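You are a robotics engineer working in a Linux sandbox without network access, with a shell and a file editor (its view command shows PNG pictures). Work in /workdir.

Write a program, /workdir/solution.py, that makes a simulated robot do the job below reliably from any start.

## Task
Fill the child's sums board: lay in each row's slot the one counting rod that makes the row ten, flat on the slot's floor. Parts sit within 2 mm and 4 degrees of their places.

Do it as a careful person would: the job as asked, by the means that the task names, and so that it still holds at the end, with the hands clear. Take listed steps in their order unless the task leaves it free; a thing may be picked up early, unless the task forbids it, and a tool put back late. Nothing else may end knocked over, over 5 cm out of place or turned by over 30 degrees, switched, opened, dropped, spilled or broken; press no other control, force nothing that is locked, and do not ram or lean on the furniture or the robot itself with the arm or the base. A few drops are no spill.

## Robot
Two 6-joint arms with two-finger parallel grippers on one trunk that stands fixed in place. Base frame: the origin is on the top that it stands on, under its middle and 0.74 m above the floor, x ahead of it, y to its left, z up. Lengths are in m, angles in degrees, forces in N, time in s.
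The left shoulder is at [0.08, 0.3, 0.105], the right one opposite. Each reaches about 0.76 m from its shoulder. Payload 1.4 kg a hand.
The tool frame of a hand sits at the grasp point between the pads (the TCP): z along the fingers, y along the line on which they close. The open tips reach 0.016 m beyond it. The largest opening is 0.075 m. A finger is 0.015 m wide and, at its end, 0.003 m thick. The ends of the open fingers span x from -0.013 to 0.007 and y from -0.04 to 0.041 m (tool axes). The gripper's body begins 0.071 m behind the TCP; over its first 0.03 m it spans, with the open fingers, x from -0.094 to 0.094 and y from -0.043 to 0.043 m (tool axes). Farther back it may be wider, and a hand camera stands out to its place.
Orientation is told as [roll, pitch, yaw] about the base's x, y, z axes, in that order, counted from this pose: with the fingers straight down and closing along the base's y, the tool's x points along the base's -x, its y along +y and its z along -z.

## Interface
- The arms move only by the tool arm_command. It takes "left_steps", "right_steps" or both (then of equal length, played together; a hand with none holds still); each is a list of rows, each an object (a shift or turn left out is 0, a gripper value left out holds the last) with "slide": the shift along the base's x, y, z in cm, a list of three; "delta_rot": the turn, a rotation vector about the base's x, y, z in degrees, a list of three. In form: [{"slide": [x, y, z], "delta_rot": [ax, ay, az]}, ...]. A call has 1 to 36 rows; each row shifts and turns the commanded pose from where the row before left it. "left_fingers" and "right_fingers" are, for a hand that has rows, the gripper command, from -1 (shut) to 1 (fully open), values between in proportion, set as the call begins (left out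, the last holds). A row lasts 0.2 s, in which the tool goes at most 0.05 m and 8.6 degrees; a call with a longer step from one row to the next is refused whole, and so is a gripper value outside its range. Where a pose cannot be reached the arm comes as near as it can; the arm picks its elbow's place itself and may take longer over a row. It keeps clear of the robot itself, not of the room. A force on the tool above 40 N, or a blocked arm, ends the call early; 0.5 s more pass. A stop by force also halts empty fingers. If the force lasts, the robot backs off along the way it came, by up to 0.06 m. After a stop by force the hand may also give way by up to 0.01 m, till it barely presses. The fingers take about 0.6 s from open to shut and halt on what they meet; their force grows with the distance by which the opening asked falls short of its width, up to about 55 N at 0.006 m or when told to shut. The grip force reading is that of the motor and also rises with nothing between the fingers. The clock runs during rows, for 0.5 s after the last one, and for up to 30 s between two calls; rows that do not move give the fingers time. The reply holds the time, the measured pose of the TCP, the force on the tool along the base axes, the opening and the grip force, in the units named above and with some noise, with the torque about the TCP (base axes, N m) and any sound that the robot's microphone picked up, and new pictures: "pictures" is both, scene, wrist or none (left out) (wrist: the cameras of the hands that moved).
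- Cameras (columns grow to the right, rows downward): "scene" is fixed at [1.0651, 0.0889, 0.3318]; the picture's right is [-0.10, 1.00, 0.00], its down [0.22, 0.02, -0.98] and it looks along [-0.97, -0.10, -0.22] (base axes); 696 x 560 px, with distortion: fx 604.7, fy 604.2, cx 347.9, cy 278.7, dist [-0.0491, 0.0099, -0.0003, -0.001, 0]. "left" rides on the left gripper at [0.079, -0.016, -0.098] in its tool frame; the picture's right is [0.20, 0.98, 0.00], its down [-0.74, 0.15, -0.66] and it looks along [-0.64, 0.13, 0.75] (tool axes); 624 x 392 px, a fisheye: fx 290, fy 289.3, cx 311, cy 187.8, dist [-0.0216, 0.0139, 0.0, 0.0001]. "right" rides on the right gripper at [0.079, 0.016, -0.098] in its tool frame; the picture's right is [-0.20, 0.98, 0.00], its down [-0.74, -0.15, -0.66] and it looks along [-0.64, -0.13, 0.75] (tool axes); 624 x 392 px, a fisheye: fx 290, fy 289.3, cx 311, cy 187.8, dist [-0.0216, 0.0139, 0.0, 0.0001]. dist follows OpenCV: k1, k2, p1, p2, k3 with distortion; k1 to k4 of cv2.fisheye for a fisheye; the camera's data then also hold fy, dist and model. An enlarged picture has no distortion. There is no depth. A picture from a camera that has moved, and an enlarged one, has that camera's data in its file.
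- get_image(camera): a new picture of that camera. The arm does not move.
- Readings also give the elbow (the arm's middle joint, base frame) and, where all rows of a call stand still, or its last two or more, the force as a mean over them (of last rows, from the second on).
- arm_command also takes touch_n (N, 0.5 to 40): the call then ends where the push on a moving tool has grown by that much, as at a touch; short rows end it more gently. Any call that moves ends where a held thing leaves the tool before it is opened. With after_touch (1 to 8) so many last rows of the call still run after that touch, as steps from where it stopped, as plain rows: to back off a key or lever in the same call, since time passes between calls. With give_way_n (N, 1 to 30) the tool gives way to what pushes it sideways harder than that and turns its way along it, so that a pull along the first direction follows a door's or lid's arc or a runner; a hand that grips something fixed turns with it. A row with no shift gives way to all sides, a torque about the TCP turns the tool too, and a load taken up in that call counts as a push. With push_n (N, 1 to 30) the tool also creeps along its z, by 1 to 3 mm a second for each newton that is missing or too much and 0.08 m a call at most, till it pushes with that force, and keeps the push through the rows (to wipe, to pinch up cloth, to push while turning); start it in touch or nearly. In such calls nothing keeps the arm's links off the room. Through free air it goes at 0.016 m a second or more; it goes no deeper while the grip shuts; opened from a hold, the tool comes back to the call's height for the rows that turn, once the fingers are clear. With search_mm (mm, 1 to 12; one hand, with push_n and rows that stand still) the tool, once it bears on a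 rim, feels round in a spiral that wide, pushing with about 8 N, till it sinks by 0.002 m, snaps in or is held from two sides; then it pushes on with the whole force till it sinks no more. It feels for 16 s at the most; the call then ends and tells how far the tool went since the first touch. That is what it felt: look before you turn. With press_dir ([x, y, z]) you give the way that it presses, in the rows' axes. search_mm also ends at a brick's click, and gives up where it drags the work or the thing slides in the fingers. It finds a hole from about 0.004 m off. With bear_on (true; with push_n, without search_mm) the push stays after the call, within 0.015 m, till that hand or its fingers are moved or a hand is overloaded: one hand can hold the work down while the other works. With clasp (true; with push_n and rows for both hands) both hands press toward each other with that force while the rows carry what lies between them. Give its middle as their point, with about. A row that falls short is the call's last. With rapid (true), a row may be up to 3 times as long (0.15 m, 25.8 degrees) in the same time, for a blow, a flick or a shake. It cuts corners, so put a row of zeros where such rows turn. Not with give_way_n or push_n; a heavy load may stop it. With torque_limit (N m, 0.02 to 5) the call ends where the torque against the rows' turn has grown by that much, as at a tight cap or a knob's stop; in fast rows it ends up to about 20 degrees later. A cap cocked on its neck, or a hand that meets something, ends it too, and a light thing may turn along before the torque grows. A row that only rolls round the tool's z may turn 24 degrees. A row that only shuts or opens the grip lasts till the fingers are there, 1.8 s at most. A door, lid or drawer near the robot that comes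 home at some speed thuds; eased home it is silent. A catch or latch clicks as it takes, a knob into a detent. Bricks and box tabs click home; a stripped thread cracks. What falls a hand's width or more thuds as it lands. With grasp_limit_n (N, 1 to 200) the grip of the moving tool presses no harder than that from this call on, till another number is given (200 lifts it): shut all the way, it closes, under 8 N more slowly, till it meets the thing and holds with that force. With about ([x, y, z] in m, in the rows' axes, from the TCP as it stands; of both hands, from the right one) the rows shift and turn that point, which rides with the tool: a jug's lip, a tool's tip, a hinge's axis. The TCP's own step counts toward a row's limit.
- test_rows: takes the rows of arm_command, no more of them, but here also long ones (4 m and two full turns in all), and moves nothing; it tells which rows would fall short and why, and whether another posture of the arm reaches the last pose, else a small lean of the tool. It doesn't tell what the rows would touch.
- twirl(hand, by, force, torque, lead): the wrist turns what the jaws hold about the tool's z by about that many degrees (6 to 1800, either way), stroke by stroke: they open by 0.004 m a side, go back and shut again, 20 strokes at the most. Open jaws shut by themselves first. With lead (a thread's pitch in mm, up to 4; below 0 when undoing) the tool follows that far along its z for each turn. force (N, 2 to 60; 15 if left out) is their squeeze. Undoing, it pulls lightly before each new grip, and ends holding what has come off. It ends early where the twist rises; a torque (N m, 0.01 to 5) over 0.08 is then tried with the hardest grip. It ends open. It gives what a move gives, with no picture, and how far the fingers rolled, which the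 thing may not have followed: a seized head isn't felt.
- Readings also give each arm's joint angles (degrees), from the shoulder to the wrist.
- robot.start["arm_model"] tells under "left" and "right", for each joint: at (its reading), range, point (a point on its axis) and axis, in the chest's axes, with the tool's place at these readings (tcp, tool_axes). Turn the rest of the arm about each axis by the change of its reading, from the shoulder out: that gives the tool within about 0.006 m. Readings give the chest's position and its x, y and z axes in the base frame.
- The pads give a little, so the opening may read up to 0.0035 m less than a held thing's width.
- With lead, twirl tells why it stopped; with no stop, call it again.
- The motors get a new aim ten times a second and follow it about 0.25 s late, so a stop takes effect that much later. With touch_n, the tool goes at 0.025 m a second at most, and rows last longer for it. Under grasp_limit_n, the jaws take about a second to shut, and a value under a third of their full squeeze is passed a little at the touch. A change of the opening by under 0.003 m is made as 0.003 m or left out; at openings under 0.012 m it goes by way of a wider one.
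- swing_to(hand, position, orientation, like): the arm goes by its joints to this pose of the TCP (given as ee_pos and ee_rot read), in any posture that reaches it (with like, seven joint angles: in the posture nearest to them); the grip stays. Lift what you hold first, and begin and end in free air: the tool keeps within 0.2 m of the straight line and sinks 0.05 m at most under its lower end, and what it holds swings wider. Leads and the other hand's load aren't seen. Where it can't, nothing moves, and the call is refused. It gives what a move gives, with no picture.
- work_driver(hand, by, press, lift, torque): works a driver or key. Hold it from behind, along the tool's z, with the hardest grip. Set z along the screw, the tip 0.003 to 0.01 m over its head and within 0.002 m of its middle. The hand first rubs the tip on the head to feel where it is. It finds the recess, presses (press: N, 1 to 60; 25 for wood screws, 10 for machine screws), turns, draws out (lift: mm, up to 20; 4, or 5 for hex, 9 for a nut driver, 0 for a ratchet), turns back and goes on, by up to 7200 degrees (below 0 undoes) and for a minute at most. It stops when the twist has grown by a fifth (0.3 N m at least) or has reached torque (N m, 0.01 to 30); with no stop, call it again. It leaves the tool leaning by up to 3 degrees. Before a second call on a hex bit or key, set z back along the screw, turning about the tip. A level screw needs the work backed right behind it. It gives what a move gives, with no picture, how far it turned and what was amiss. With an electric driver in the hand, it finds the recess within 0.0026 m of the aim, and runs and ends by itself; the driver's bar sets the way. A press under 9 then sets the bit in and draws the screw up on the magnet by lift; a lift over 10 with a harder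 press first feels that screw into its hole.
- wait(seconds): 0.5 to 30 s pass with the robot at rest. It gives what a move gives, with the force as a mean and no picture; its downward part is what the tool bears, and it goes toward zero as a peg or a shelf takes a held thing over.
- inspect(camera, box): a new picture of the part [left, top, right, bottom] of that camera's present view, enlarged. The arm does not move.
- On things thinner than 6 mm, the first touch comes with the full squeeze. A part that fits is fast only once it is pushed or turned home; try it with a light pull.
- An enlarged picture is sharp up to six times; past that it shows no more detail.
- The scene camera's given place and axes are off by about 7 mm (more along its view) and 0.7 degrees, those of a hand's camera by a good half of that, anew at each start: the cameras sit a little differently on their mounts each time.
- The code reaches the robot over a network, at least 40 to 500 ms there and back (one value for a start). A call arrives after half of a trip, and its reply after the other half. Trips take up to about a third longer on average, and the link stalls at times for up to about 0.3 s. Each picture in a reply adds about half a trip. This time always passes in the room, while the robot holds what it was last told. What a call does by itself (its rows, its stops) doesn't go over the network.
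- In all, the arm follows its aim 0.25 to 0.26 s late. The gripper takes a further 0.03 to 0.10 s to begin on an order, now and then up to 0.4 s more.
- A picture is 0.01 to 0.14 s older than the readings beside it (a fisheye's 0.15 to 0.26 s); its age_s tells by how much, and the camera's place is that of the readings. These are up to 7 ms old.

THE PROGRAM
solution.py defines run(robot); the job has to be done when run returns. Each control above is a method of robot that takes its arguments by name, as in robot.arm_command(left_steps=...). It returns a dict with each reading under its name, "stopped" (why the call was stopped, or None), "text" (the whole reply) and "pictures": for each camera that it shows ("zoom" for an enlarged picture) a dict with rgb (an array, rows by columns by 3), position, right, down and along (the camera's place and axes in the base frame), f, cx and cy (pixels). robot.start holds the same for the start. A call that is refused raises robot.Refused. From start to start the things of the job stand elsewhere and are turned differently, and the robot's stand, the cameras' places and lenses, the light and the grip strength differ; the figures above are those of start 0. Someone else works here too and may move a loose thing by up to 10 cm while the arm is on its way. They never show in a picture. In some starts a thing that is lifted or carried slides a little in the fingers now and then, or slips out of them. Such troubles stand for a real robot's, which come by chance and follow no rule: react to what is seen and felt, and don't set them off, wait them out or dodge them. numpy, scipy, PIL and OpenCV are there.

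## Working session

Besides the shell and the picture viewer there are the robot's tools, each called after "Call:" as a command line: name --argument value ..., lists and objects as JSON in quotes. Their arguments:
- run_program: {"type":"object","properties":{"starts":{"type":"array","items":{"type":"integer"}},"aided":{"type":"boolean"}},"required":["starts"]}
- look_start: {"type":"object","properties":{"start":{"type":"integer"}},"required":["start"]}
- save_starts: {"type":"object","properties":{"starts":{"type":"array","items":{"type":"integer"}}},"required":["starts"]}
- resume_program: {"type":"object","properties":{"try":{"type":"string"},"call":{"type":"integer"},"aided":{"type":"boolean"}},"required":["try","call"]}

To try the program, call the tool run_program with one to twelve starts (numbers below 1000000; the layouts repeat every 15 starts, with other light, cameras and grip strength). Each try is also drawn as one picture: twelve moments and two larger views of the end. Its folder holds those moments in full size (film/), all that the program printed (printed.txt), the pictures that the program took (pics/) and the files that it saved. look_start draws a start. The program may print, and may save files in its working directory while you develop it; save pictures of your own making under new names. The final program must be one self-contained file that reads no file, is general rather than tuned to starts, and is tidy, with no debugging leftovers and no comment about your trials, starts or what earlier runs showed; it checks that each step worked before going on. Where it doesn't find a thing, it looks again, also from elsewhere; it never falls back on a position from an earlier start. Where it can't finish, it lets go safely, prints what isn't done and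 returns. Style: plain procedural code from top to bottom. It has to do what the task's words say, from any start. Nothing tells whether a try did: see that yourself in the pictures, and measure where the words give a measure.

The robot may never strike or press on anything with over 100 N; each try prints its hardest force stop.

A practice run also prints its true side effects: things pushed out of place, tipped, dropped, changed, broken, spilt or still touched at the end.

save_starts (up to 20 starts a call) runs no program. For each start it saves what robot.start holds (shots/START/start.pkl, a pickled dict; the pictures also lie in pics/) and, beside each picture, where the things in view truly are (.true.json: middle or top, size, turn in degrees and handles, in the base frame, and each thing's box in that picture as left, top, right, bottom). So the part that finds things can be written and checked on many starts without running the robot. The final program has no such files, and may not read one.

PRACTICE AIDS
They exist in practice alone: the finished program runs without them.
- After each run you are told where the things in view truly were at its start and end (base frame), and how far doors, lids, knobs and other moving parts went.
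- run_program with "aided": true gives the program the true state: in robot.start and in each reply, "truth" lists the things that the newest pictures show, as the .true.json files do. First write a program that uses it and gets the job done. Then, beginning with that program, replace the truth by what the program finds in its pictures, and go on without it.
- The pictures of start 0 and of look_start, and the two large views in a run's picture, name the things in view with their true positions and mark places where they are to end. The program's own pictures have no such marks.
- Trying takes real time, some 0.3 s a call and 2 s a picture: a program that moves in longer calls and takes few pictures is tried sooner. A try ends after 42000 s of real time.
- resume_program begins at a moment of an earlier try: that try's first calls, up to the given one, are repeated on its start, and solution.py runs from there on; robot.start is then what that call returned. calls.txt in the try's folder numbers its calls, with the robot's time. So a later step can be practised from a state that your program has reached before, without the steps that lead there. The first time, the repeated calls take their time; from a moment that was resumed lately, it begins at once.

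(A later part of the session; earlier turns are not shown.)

```bash
cd /workdir && ls && wc -l src/*.py && ls runs
```

```text
an2.py
boardobs.pkl
build.sh
cap_012_start14.pkl
cap_012_start2.pkl
fitboard.py
geo.py
kin.py
lay.py
lib.py
mont.py
pics
replay.py
runs
sheet.py
shots
show.py
solution.py
src
src_v1
start0
t_a.py
t_b.py
t_back.py
t_bm.py
t_board.py
t_bs.py
t_c.py
t_cal.py
t_col.py
t_col2.py
t_d.py
t_depth.py
t_ekf.py
t_f4.py
t_fing.py
t_fing2.py
t_fing3.py
t_fp.py
t_geom.py
t_h.py
t_h2.py
t_held.py
t_k.py
t_lens.py
t_p.py
t_p2.py
t_p3.py
t_plan.py
t_r2.py
t_r3.py
t_r4.py
t_r5.py
t_reach.py
t_res.py
t_rods.py
t_rods2.py
t_seat.py
t_top.py
t_tr.py
t_v.py
truth.py
v
views.pkl
x_collect.py
x_debug.py
x_probe.py
  147 src/a_head.py
  221 src/b_arm.py
  204 src/c1_view.py
  196 src/c2_board.py
  219 src/c3_rods.py
  106 src/d1_room.py
  154 src/d2_plan.py
  113 src/e_find.py
  239 src/f_job.py
 1599 total
002_start11
003_start0
004_start0
005_start14
005_start2
005_start20
005_start27
005_start8
005_start9
007_start0
008_start0
008_start1
009_start0
010_start0
011_start0
012_start14
012_start2
013_start3
013_start4
013_start5
013_start6
013_start7
013_start8
```

```bash
cd /workdir && cat src/a_head.py src/b_arm.py src/c1_view.py
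```

```text
"""Fill the sums board: lay the counting rod of length 10 - n in the slot of row n."""
from itertools import product
from types import SimpleNamespace as Record

import cv2
import numpy as np
from scipy import ndimage
from scipy.optimize import least_squares
from scipy.spatial.transform import Rotation

# The job's things, in metres. The board's frame lies on the table under its middle, with x along
# the rows toward "=10". A rod's frame lies at its middle, with x along it.
UNIT = 0.018
ROW_PITCH = 0.030
BOARD_HALF = (0.124, 0.160)
BOARD_TOP = 0.016
SLOT_FLOOR = 0.009
SLOT_END = 0.084
SLOT_PLAY = 0.0004
FIRST_SQUARE = -0.0875
SQUARE_HALF = 0.0072
SQUARE_TOP = BOARD_TOP + 0.0006
NUMERAL_HALF = 0.004
WORK_HALF_WIDTH = 0.40
WORK_FRONT = -0.21
NAMES = dict(enumerate("red orange yellow green teal blue purple pink brown white".split(), 1))
WHITE = 10
TINTS = {1: (0.75, -0.03), 2: (0.57, -0.68), 3: (0.17, -1.05), 4: (-0.6, -0.55), 5: (-0.78, 0.03),
         6: (-0.42, 0.52), 7: (0.32, 0.6), 8: (0.43, 0.16), 9: (0.32, -0.24), 10: (0.02, -0.02)}
OTHER_TINTS = [(0.16, -0.29), (0.24, -0.36), (-0.12, 0.15)]

# The robot.
JOINTS = [0, 1, 3, 4, 5, 6]
DEAD_BAND = np.array([0.42, 0.9, 0.6, 0.8, 0.5, 0.55])
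BACKLASH = np.array([0.22, 0.1, 0.1, 0.1, 0.1, 0.1])
STIFFNESS = np.radians([80, 80, 80, 10, 10, 10])
FULL_OPENING = 0.075
TIP_REACH = 0.016
PICK_OPENING = 0.032
TIGHT_OPENING = 0.026
MAX_REACH = 0.055
PITCHES = (0, -8, 8, -16, 16, -24, 24)
ROLLS = (0, -8, 8, -16, 16, -24, 24)
HOVER = 0.045
PARK = np.array([0.0, -15, 55, 85, 90, 0])
LOOK = np.array([0.0, -10, 95, 85, 90, 0])
BASE_HALF = np.array([0.035, 0.1, 0.07])
HAND_BALLS = np.array([(x, side * y, z, radius) for side in (-1, 1) for x, y, z, radius in (
    (0, 0.018, 0.012, 0.007), (-0.02, 0.022, -0.03, 0.015), (0.09, 0.02, -0.09, 0.008), (0, 0.03, -0.06, 0.014),
    (-0.04, 0.03, -0.061, 0.015), (-0.079, 0.029, -0.062, 0.017), (-0.026, 0, -0.077, 0.043), (-0.044, 0, -0.135, 0.034))])
FINGER_PARTS = [[(x, y, z) for xs, thick, z in part for x in xs for y in (0, thick)] for part in (
    (((-0.0075, 0.006), 0.0025, 0.016), ((-0.026, 0.006), 0.0062, -0.009)),
    (((-0.026, 0.006), 0.0062, -0.009), ((-0.052, 0.006), 0.022, -0.044), ((-0.094, 0.006), 0.024, -0.062)))]
FINGER_LINES = (((-0.0105, 0.0003, 0.012), (-0.0353, 0.0003, -0.022), (1, 0, 0)),
                ((0.006, 0.0028, 0.014), (0.006, 0.0052, 0.0), (0, -1, 0)),
                ((0.006, 0.0065, -0.010), (0.006, 0.0129, -0.026), (0, -1, 0)),
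                ((0.005, 0.0003, 0.016), (-0.003, 0.0003, 0.016), (0, 0, -1)))
GRIPPER_BODY = [(x, y, z) for x in (-0.094, 0.002) for y in (-0.046, 0.046) for z in (-0.062, -0.1)]
READ_AS_ZERO = np.diag([-1.0, 1.0, -1.0])
FINGERS_DOWN = np.diag([1.0, -1.0, -1.0])
MOST_TRIES = 10

# The way into a slot, led by the rod's lowest corner. Each station has that corner's place from the
# slot's top corner (mm toward the end wall, toward the side wall, up), the shares of the full roll
# and pitch, the force along those same axes (N), and where it acts (1 at the end, 0 at the middle).
AIM = (-6, -6, 5)
AIM_TOLERANCE = np.array([3, 2, 0.8, 0.0022, 0.002, 0.004])
INSERTION = [((-6, -6, -6), 1, 1, (0, 0, 0), 1),     # dip the corner into the slot
             ((-6, -6, -3), 1, 1, (0, 0, -5), 1),
             ((1, -6, -3), 1, 1, (4.2, 0, -5), 1),   # slide to the end wall
             ((1, -6, -3), 1, 0, (3, 0, -6), 0),     # lower the other end
             ((0, 1, -5), 1, 0, (1, 3.7, -5), 0),    # slide to the side wall
             ((0, 0, -7), 0, 0, (0, 2, -8), 0),      # roll flat onto the floor
             ((0, 0, -12), 0, 0, (0, 0, 0), 0)]      # ease off


# ---------------------------------------------------------------- poses

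def pose(turn=(0, 0, 0), shift=(0, 0, 0)):
    """A 4 x 4 pose from a rotation (matrix, or vector in degrees) and a shift."""
    m = np.eye(4)
    turn = np.asarray(turn, float)
    m[:3, :3] = turn if turn.ndim == 2 else cv2.Rodrigues(np.radians(turn))[0]
    m[:3, 3] = shift
    return m


def inverse(m):
    return pose(m[:3, :3].T, -m[:3, :3].T @ m[:3, 3])


def apply(m, points):
    return np.asarray(points, float) @ m[:3, :3].T + m[:3, 3]


def turn_of(m):
    """The rotation vector of a pose, in degrees."""
    return Rotation.from_matrix(m[:3, :3]).as_rotvec(degrees=True)


def heading(vector):
    return np.degrees(np.arctan2(vector[1], vector[0]))


def wrap(angle, period=360.0):
    return (angle + period / 2) % period - period / 2


def flat_pose(x, y, yaw, z=0.0):
    return pose((0, 0, yaw), (x, y, z))


def blend(a, b, share):
    """The pose that lies this share of the way from a to b."""
    turn = pose(turn_of(b @ inverse(a)) * share)[:3, :3]
    return pose(turn @ a[:3, :3], a[:3, 3] + share * (b[:3, 3] - a[:3, 3]))


def turned_about(turn, point):
    return pose(turn, point) @ pose(shift=-np.asarray(point, float))


def six_numbers(m):
    return np.r_[turn_of(m), m[:3, 3]]


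def raised(m, height):
    return pose(shift=(0, 0, height)) @ m


def far_apart(a, b, angle=10):
    """Whether two poses differ by more than small errors of sight explain."""
    return np.linalg.norm((a - b)[:3, 3]) > 0.012 or np.linalg.norm(turn_of(inverse(a) @ b)) > angle


def box_distance(box, half, points):
    """Distance of points from a box with this pose and these half sizes; below zero inside it."""
    beyond = np.abs(apply(inverse(box), points)) - half
    return np.linalg.norm(np.maximum(beyond, 0), axis=-1) + np.minimum(beyond.max(-1), 0)


def segment_distance(start, end, points):
    way = np.subtract(end, start)
    shares = np.clip((points - start) @ way / (way @ way), 0, 1)
    return np.linalg.norm(points - start - shares[:, None] * way, axis=1)


# ---------------------------------------------------------------- the arms' geometry

def make_arm(robot, name, errors):
    """An arm's geometry and state. Its errors are six joint offsets, the sag of three joints, the
    tilt and shift of its stand, and the turn of its camera about the fingertips."""
    model = robot.start["arm_model"][name]
    chest = np.array(robot.start["chest position"])
    axes = np.array(model["axis"], float)[JOINTS]
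    tool_axes = Rotation.from_matrix(np.array(model["tool_axes"]).T).as_matrix()
    arm = Record(robot=robot, name=name,
                 at=np.array(model["at"])[JOINTS], limits=np.array(model["range"])[JOINTS],
                 points=np.array(model["point"])[JOINTS] + chest,
                 axes=axes / np.linalg.norm(axes, axis=1)[:, None],
                 tool=pose(tool_axes, np.array(model["tcp"]) + chest),
                 errors=errors, lag=np.outer((-1, 1), DEAD_BAND + BACKLASH), push=np.zeros(6),
                 q=np.array(robot.start[name + "_joint angles"])[JOINTS], finger_fits=[])
    arm.base, arm.parked_joints = arm.points[0, :2], chain(arm, PARK)[2]
    arm.mount = inverse(read_pose(arm, robot.start)) @ camera_pose(robot.start["pictures"][name])
    take_readings(arm, robot.start)
    arm.command = read_pose(arm, robot.start)
    arm.goal = arm.q.copy()
    return arm


def chain(arm, q):
    """The tool's pose, and each joint's axis and place, at the joint angles q."""
    m = np.eye(4)
    axes, points = np.zeros((6, 3)), np.zeros((6, 3))
    for j in range(6):
        axes[j], points[j] = m[:3, :3] @ arm.axes[j], apply(m, arm.points[j])
        step = pose(arm.axes[j] * (q[j] - arm.at[j]))
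        step[:3, 3] = arm.points[j] - step[:3, :3] @ arm.points[j]
        m = m @ step
    return m @ arm.tool, axes, points


def jacobian(tool, axes, points):
    """Metres and radians of the tool for each radian of the joints."""
    return np.vstack([np.cross(axes, tool[:3, 3] - points).T, axes.T])


def bend(arm, q):
    """By how much the true joint angles exceed the read ones: fixed offsets and sag."""
    tool, axes, points = chain(arm, q)
    hand = apply(tool, (-0.04, 0, -0.14))
    return arm.errors[:6] - np.r_[0, arm.errors[6:9], 0, 0] * np.cross(axes, hand - points)[:, 2]


def stand_pose(arm):
    return pose((*arm.errors[9:11], 0), arm.errors[11:14])


def true_tool(arm, q):
    return stand_pose(arm) @ chain(arm, q + bend(arm, q))[0]


def true_mount(arm):
    return turned_about(arm.errors[14:17], (0, 0, TIP_REACH)) @ arm.mount


def solve(arm, target, q=None):
    """Joint readings that truly put the tool at the target, or None where there are none."""
    if q is None:
        q = arm.at + np.array([0, -5, 20, -15, 0, 0])
        wrist = apply(target, (-0.044, 0, -0.15))
        swing = wrap(heading(wrist[:2] - arm.base) - heading(arm.points[3, :2] - arm.base))
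        q[0] += swing * arm.axes[0, 2]
        q[5] += wrap(heading(target[:3, 0]) - heading(arm.tool[:3, 0]) - swing) * arm.axes[5, 2]
    q, target = q + bend(arm, q), inverse(stand_pose(arm)) @ target
    for _ in range(40):
        tool, axes, points = chain(arm, q)
        miss = np.r_[target[:3, 3] - tool[:3, 3], np.radians(turn_of(target @ inverse(tool)))]
        if np.abs(miss).max() < 1e-5:
            return q - bend(arm, q - bend(arm, q))
        step = np.degrees(np.linalg.lstsq(jacobian(tool, axes, points), miss, rcond=1e-4)[0])
        q = q + step * min(1.0, 20 / np.abs(step).max())
    return None


def joint_margin(arm, q):
    return min((q - arm.limits[:, 0]).min(), (arm.limits[:, 1] - q).min())


# ---------------------------------------------------------------- moving

def read_pose(arm, reply):
    turn = Rotation.from_euler("xyz", reply[arm.name + "_ee_rot"], degrees=True).as_matrix()
    return pose(turn @ READ_AS_ZERO, reply[arm.name + "_ee_pos"])


def take_readings(arm, reply):
    """Note the opening and the joint angles behind their backlash, sharpened by the finer reading
    of the tool's place."""
    q = np.array(reply[arm.name + "_joint angles"])[JOINTS]
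    tool, axes, points = chain(arm, q)
    lever = np.radians(jacobian(tool, axes, points)[:3])
    miss = np.array(reply[arm.name + "_ee_pos"]) - tool[:3, 3]
    q = q + lever.T @ np.linalg.solve(lever @ lever.T + 1e-5 * np.eye(3), miss)
    arm.q = np.clip(arm.q, q - BACKLASH, q + BACKLASH)
    arm.opening = reply[arm.name + "_opening"]


def rows_along(arm, poses):
    rows, last = [], arm.command
    for m in poses:
        rows.append({"slide": (100 * (m[:3, 3] - last[:3, 3])).tolist(),
                     "delta_rot": turn_of(m @ inverse(last)).tolist()})
        last = m
    return rows


def settle(arm, reply):
    """After a stop the commanded pose is unknown: set it to where the arm has got to."""
    name = arm.name
    arm.command = read_pose(arm, reply)
    try:
        take_readings(arm, arm.robot.swing_to(
            hand=name, position=list(reply[name + "_ee_pos"]), orientation=list(reply[name + "_ee_rot"]),
            like=list(reply[name + "_joint angles"])))
    except arm.robot.Refused:
        pass
    arm.goal, arm.push = arm.q.copy(), np.zeros(6)
    reply["pictures"] = {}


def play(arm, path, opening=None, picture=False):
    """Run through a list of joint angles, one a row, leading each joint by its friction's lag.

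    Returns the reply; its "stopped" tells if the arm did not get through.
    """
    poses, last = [], arm.goal
    for q in path + path[-1:] * picture:
        arm.push = np.clip(arm.push + (q - last) / 0.12, -1, 1)
        lead = arm.lag.mean(0) + arm.push * (arm.lag[1] - arm.lag[0]) / 2
        poses.append(chain(arm, np.clip(q + lead, arm.limits[:, 0] + 1.5, arm.limits[:, 1] - 1.5))[0])
        last = q
    for first in range(0, len(poses), 36):
        part = poses[first:first + 36]
        call = {arm.name + "_steps": rows_along(arm, part)}
        if opening is not None:
            call[arm.name + "_fingers"] = 2 * opening / FULL_OPENING - 1
        if picture and first + 36 >= len(poses):
            call["pictures"] = "wrist"
        reply = arm.robot.arm_command(**call)
        take_readings(arm, reply)
        arm.command, arm.goal = part[-1], last
        if reply["stopped"] or "short" in reply["text"]:
            reply["stopped"] = reply["stopped"] or "fell short"
            settle(arm, reply)
            break
    return reply


def eased(count):
    """Shares of the way for a move of so many rows that starts and ends gently."""
    return 0.5 - 0.5 * np.cos(np.pi * np.arange(1, count + 1) / count)


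def rows_needed(a, b, speed):
    """How many rows an eased move between two poses takes, at so many metres a row."""
    return 1.6 * max(np.linalg.norm(b[:3, 3] - a[:3, 3]) / speed,
                     np.linalg.norm(turn_of(b @ inverse(a))) / min(6.0, 400 * speed))


def swing_path(arm, start, end):
    """Joint angles from start to end, evenly in each joint."""
    stations = [chain(arm, start + s * (end - start))[0] for s in np.linspace(0, 1, 9)]
    count = 8 * max(rows_needed(a, b, 0.035) for a, b in zip(stations, stations[1:]))
    return [start + s * (end - start) for s in eased(max(3, int(np.ceil(count))))]


def line_path(arm, start, target, speed, least=3):
    """Joint angles that take the tool straight from the joint angles start to a true pose."""
    origin, path = true_tool(arm, start), [start]
    for share in eased(int(np.ceil(max(least, rows_needed(origin, target, speed))))):
        q = solve(arm, blend(origin, target, share), path[-1])
        if q is None:
            break
        path.append(q)
    return path[1:] or path


def swing(arm, stations, opening=None, picture=False):
    """Go through free air by way of these joint angles."""
    arm.goal = arm.q.copy()
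    path = [q for start, end in zip([arm.q] + stations, stations) for q in swing_path(arm, start, end)]
    return play(arm, path, opening, picture)


def glide(arm, target, speed=0.008, opening=None, picture=False):
    """Go straight through free air to a true pose, and learn the joints' lag from what is left."""
    start = arm.goal = arm.q.copy()
    reply = play(arm, line_path(arm, start, target, speed), opening, picture)
    for j in np.flatnonzero(np.abs(arm.goal - start) > 0.7):
        side = int(arm.goal[j] > start[j])
        arm.lag[side, j] += 0.4 * np.clip(arm.goal[j] - arm.q[j], -0.4, 0.4)
    return reply


def winding(arm, q, force, point):
    """How far the soft joints must be led past q for a point of the tool to exert a force."""
    tool, axes, points = chain(arm, q)
    return np.cross(axes, apply(tool, point) - points) @ force / STIFFNESS


def bear(arm, stations):
    """Go through stations in touch with the work: each a true pose, a force and its point."""
    arm.goal = arm.q.copy()
    start, before, path = arm.q, np.zeros(6), []
    for target, force, point in stations:
        after = winding(arm, start, force, point)
        way = line_path(arm, start, target, 0.004, max(3, np.abs(after - before).max()))
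        path += [q + before + share * (after - before) for q, share in zip(way, eased(len(way)))]
        start, before = way[-1], after
    return play(arm, path)


def set_fingers(arm, opening):
    return play(arm, [arm.goal] * 3, opening)


# ---------------------------------------------------------------- pictures

def project(lens, points):
    """Pixels of points that are given in a camera's axes."""
    x, y, z = np.moveaxis(np.asarray(points, float), -1, 0)
    radius = np.maximum(np.hypot(x, y), 1e-12)
    k = lens["dist"]
    if lens["model"] == "fisheye":
        angle = np.arctan2(radius, z)
        scale = angle * np.polyval([k[3], k[2], k[1], k[0], 1], angle ** 2) / radius
    else:
        slope = np.minimum(radius / np.maximum(z, 1e-6), 1.5)
        scale = slope * np.polyval([k[4], k[1], k[0], 1], slope ** 2) / radius
    return np.stack([lens["f"] * x * scale + lens["cx"], lens["fy"] * y * scale + lens["cy"]], -1)


def rays(lens, pixels):
    """Directions of pixels in a camera's axes."""
    flat = (np.asarray(pixels, float) - (lens["cx"], lens["cy"])) / (lens["f"], lens["fy"])
    radius = np.maximum(np.linalg.norm(flat, axis=-1, keepdims=True), 1e-9)
    angles = np.linspace(0, 1.5 if lens["model"] == "fisheye" else 0.9, 200)
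    table = project(lens, np.c_[np.sin(angles), 0 * angles, np.cos(angles)])[:, 0]
    angle = np.interp(radius, (table - lens["cx"]) / lens["f"], angles)
    return np.concatenate([flat / radius * np.sin(angle), np.cos(angle)], -1)


def on_plane(view, pixels, height):
    """Where the rays of pixels meet a level plane."""
    direction = rays(view.lens, pixels) @ view.camera[:3, :3].T
    return view.camera[:3, 3] + direction * (height - view.camera[2, 3]) / np.minimum(direction[..., 2:], -1e-3)


def camera_pose(picture):
    axes = np.array([picture["right"], picture["down"], picture["along"]]).T
    return pose(Rotation.from_matrix(axes).as_matrix(), picture["position"])


def chroma(rgb):
    """Red and blue against green, as logarithms: a colour apart from its brightness."""
    logs = np.log(np.maximum(rgb, 0) + 6)
    return np.stack([logs[..., 0] - logs[..., 1], logs[..., 2] - logs[..., 1]], -1)


def without_cast(rgb):
    """The picture with its commonest near-grey colour made grey."""
    sample = cv2.resize(rgb, None, fx=0.25, fy=0.25, interpolation=cv2.INTER_AREA).reshape(-1, 3)
    tints = chroma(sample[(sample.min(1) > 35) & (sample.max(1) < 245)])
    cast = np.zeros(2)
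    for spread in (0.3, 0.2, 0.12):
        near = tints[np.linalg.norm(tints - cast, axis=1) < spread]
        if len(near) > 50:
            cast = np.median(near, axis=0)
    return (rgb * np.exp([-cast[0], 0, -cast[1]])).astype(np.float32)


def hand_mask(lens, mount, opening):
    """The pixels of a hand's camera that its own fingers and gripper cover."""
    mask = np.zeros(lens["rgb"].shape[:2], np.uint8)
    parts = [[(x, side * (opening / 2 + y), z) for x, y, z in part] for side in (-1, 1) for part in FINGER_PARTS]
    for part in parts + [GRIPPER_BODY]:
        corners = apply(inverse(mount), part)
        shares = np.linspace(0, 1, 5)[:, None, None, None]
        dense = (corners[:, None] * shares + corners[None] * (1 - shares)).reshape(-1, 3)
        cv2.fillConvexPoly(mask, cv2.convexHull(np.round(project(lens, dense)).astype(np.int32)), 1)
    return cv2.dilate(mask, np.ones((5, 5), np.uint8)) > 0


def make_view(picture, arm=None):
    """A picture with its lens, the best guess of its camera's pose and the pixels that show the room."""
    rgb = without_cast(picture["rgb"])
    rows, columns = np.indices(rgb.shape[:2])
    clear = np.hypot(columns - picture["cx"], rows - picture["cy"]) < (
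        295 if picture["model"] == "fisheye" else np.inf)
    clear[:2], clear[-2:], clear[:, :2], clear[:, -2:] = False, False, False, False
    view = Record(rgb=rgb, lens=picture, arm=arm, clear=clear, camera=camera_pose(picture))
    if arm is not None:
        view.q = arm.q.copy()
        view.camera = true_tool(arm, arm.q) @ true_mount(arm)
        view.clear &= ~hand_mask(picture, true_mount(arm), arm.opening)
    return view


def sample(image, pixels):
    """The picture's values at an array of rows by columns of pixel places."""
    pixels = pixels.astype(np.float32)
    return cv2.remap(image, pixels[..., 0], pixels[..., 1], cv2.INTER_LINEAR)


def is_clear(view, pixels):
    height, width = view.clear.shape
    place = np.round(pixels).astype(int)
    return view.clear[place[..., 1].clip(0, height - 1), place[..., 0].clip(0, width - 1)]


def hidden_by(boxes, eye, points):
    """Which points lie behind one of the boxes (pose and half sizes), as seen from the eye."""
    hidden = np.zeros(len(points), bool)
    for box, half in boxes:
        start = apply(inverse(box), eye)
        way = apply(inverse(box), points) - start + 1e-12
        near, far = (-half - start) / way, (half - start) / way
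        enter, leave = np.minimum(near, far).max(1), np.maximum(near, far).min(1)
        hidden |= (enter < leave) & (enter < 0.995) & (leave > 0)
    return hidden


def top_view(view, frame, half, step):
    """The picture redrawn on the frame's xy plane, rows along y, and which of its cells are seen."""
    x, y = np.meshgrid(np.arange(-half[0], half[0] + step / 2, step), np.arange(-half[1], half[1] + step / 2, step))
    pixels = project(view.lens, apply(inverse(view.camera) @ frame, np.stack([x, y, 0 * x], -1)))
    return sample(cv2.GaussianBlur(view.rgb, (0, 0), 0.8), pixels), is_clear(view, pixels)


# ---------------------------------------------------------------- fitting edges

def edge_points(start, end, inward, spacing, inset=0.0015):
    """Points along an edge, each as place, direction of the edge and direction to its inner side."""
    start, end = np.array(start, float), np.array(end, float)
    length = np.linalg.norm(end - start)
    along = (end - start) / length
    return [np.r_[start + along * s, along, inward]
            for s in np.linspace(inset, length - inset, max(3, int(length / spacing)))]


def find_edges(view, thing, edges, span, contrast):
    """Search across each edge point of a thing for the strongest step of the expected kind.

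    `contrast` turns the colours outside and inside of each place into a score. Returns the pixels
    found, the edges' normals in the picture, the scores, and which points could be seen at all.
    """
    seen_from = inverse(view.camera) @ thing
    middle, ahead, inner = (project(view.lens, apply(seen_from, edges[:, :3] + 1e-4 * way))
                            for way in (0, edges[:, 3:6], edges[:, 6:9]))
    normal = (ahead - middle)[:, ::-1] * (1, -1)
    normal /= np.linalg.norm(normal, axis=1, keepdims=True) + 1e-12
    pixels_per_metre = ((inner - middle) * normal).sum(1) / 1e-4
    normal *= np.sign(pixels_per_metre)[:, None]
    distance = np.linalg.norm(apply(seen_from, edges[:, :3]), axis=1)
    reach = np.clip(span * view.lens["f"] / distance, 2, 24)
    offsets = np.arange(-np.ceil(reach.max()) - 2, np.ceil(reach.max()) + 2.1, 0.5)
    places = middle[:, None] + normal[:, None] * offsets[None, :, None]
    sideways = normal[:, None, ::-1] * (0.7, -0.7)
    profile = (sample(view.rgb, places + sideways) + sample(view.rgb, places - sideways)) / 2
    outside, inside = (profile[:, :-8] + profile[:, 1:-7]) / 2, (profile[:, 8:] + profile[:, 7:-1]) / 2
    clear = is_clear(view, places)
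    offsets = offsets[4:-4]
    score = contrast(outside, inside) * (clear[:, :-8] & clear[:, 8:]) * (np.abs(offsets) <= reach[:, None])
    index = np.arange(len(edges))
    best = np.argmax(score * (1 - 0.3 * (offsets / reach[:, None]) ** 2), axis=1)

    # The edge's fine place is the middle of the colour change around the best step.
    change = (inside - outside)[index, best]
    window = best[:, None] + np.arange(9)
    slope = np.maximum(np.diff((profile[index[:, None], window] * change[:, None]).sum(2), axis=1), 0) ** 2
    shift = offsets[best] + (slope * (np.arange(8) - 3.5) * 0.5).sum(1) / (slope.sum(1) + 1e-9)
    visible = is_clear(view, middle - 2 * normal) & is_clear(view, middle + 2 * normal)
    return middle + normal * shift[:, None], normal, score[index, best], visible


def fit_pose(view, thing, points, pixels, normals, prior, spread, tolerance):
    """The thing's pose that brings its edge points onto the pixels, each point's miss, and the
    pose's covariance. `spread` tells how far it may lie from the prior, in degrees and metres along
    its own axes."""
    to_camera = inverse(view.camera) @ prior

    def misses(x):
        moved = to_camera @ pose(x[:3], x[3:])
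        return ((project(view.lens, apply(moved, points)) - pixels) * normals).sum(1)

    x = six_numbers(inverse(prior) @ thing)
    steps = np.diag([0.01] * 3 + [1e-5] * 3)
    for _ in range(5):
        miss = misses(x)
        slopes = np.array([(misses(x + step) - miss) / step.sum() for step in steps]).T
        scale = max(tolerance, 1.5 * np.median(np.abs(miss)))
        weight = 1 / (1 + (miss / scale) ** 2) ** 2 / (3 * scale) ** 2
        matrix = slopes.T * weight @ slopes + np.diag(1 / np.square(spread))
        x = x - np.linalg.solve(matrix, slopes.T * weight @ miss + x / np.square(spread))
    return prior @ pose(x[:3], x[3:]), misses(x), np.linalg.inv(matrix)


def fit_fingers(arm, picture):
    """Correct the camera's place on the hand by where the picture shows the fully open fingers."""
    view = make_view(picture)
    view.camera = arm.mount
    edges = np.array([point for side in (-1, 1) for a, b, inward in FINGER_LINES for point in edge_points(
        *[(x, side * (arm.opening / 2 + y), z) for x, y, z in (a, b)], np.multiply(inward, (1, side, 1)), 0.0015, 0)])

    def contrast(outside, inside):
        return np.log((outside.mean(-1) + 10) / (inside.mean(-1) + 10)) * (np.ptp(inside, axis=-1) < 30)

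    hand = np.eye(4)
    for span in (0.008, 0.005, 0.003, 0.002, 0.001):
        pixels, normals, score, _ = find_edges(view, hand, edges, span, contrast)
        good = score > 0.2
        if good.mean() < 0.6:
            return
        hand, miss, _ = fit_pose(view, hand, edges[good, :3], pixels[good], normals[good], np.eye(4),
                                 [0.1] * 3 + [0.004] * 3, max(0.5, 500 * span))
    if (np.abs(miss) < 0.7).sum() > 0.68 * len(edges):
        arm.finger_fits.append(apply(inverse(hand), arm.mount[:3, 3]))
        arm.mount = pose(arm.mount[:3, :3], np.median(arm.finger_fits, axis=0))
```

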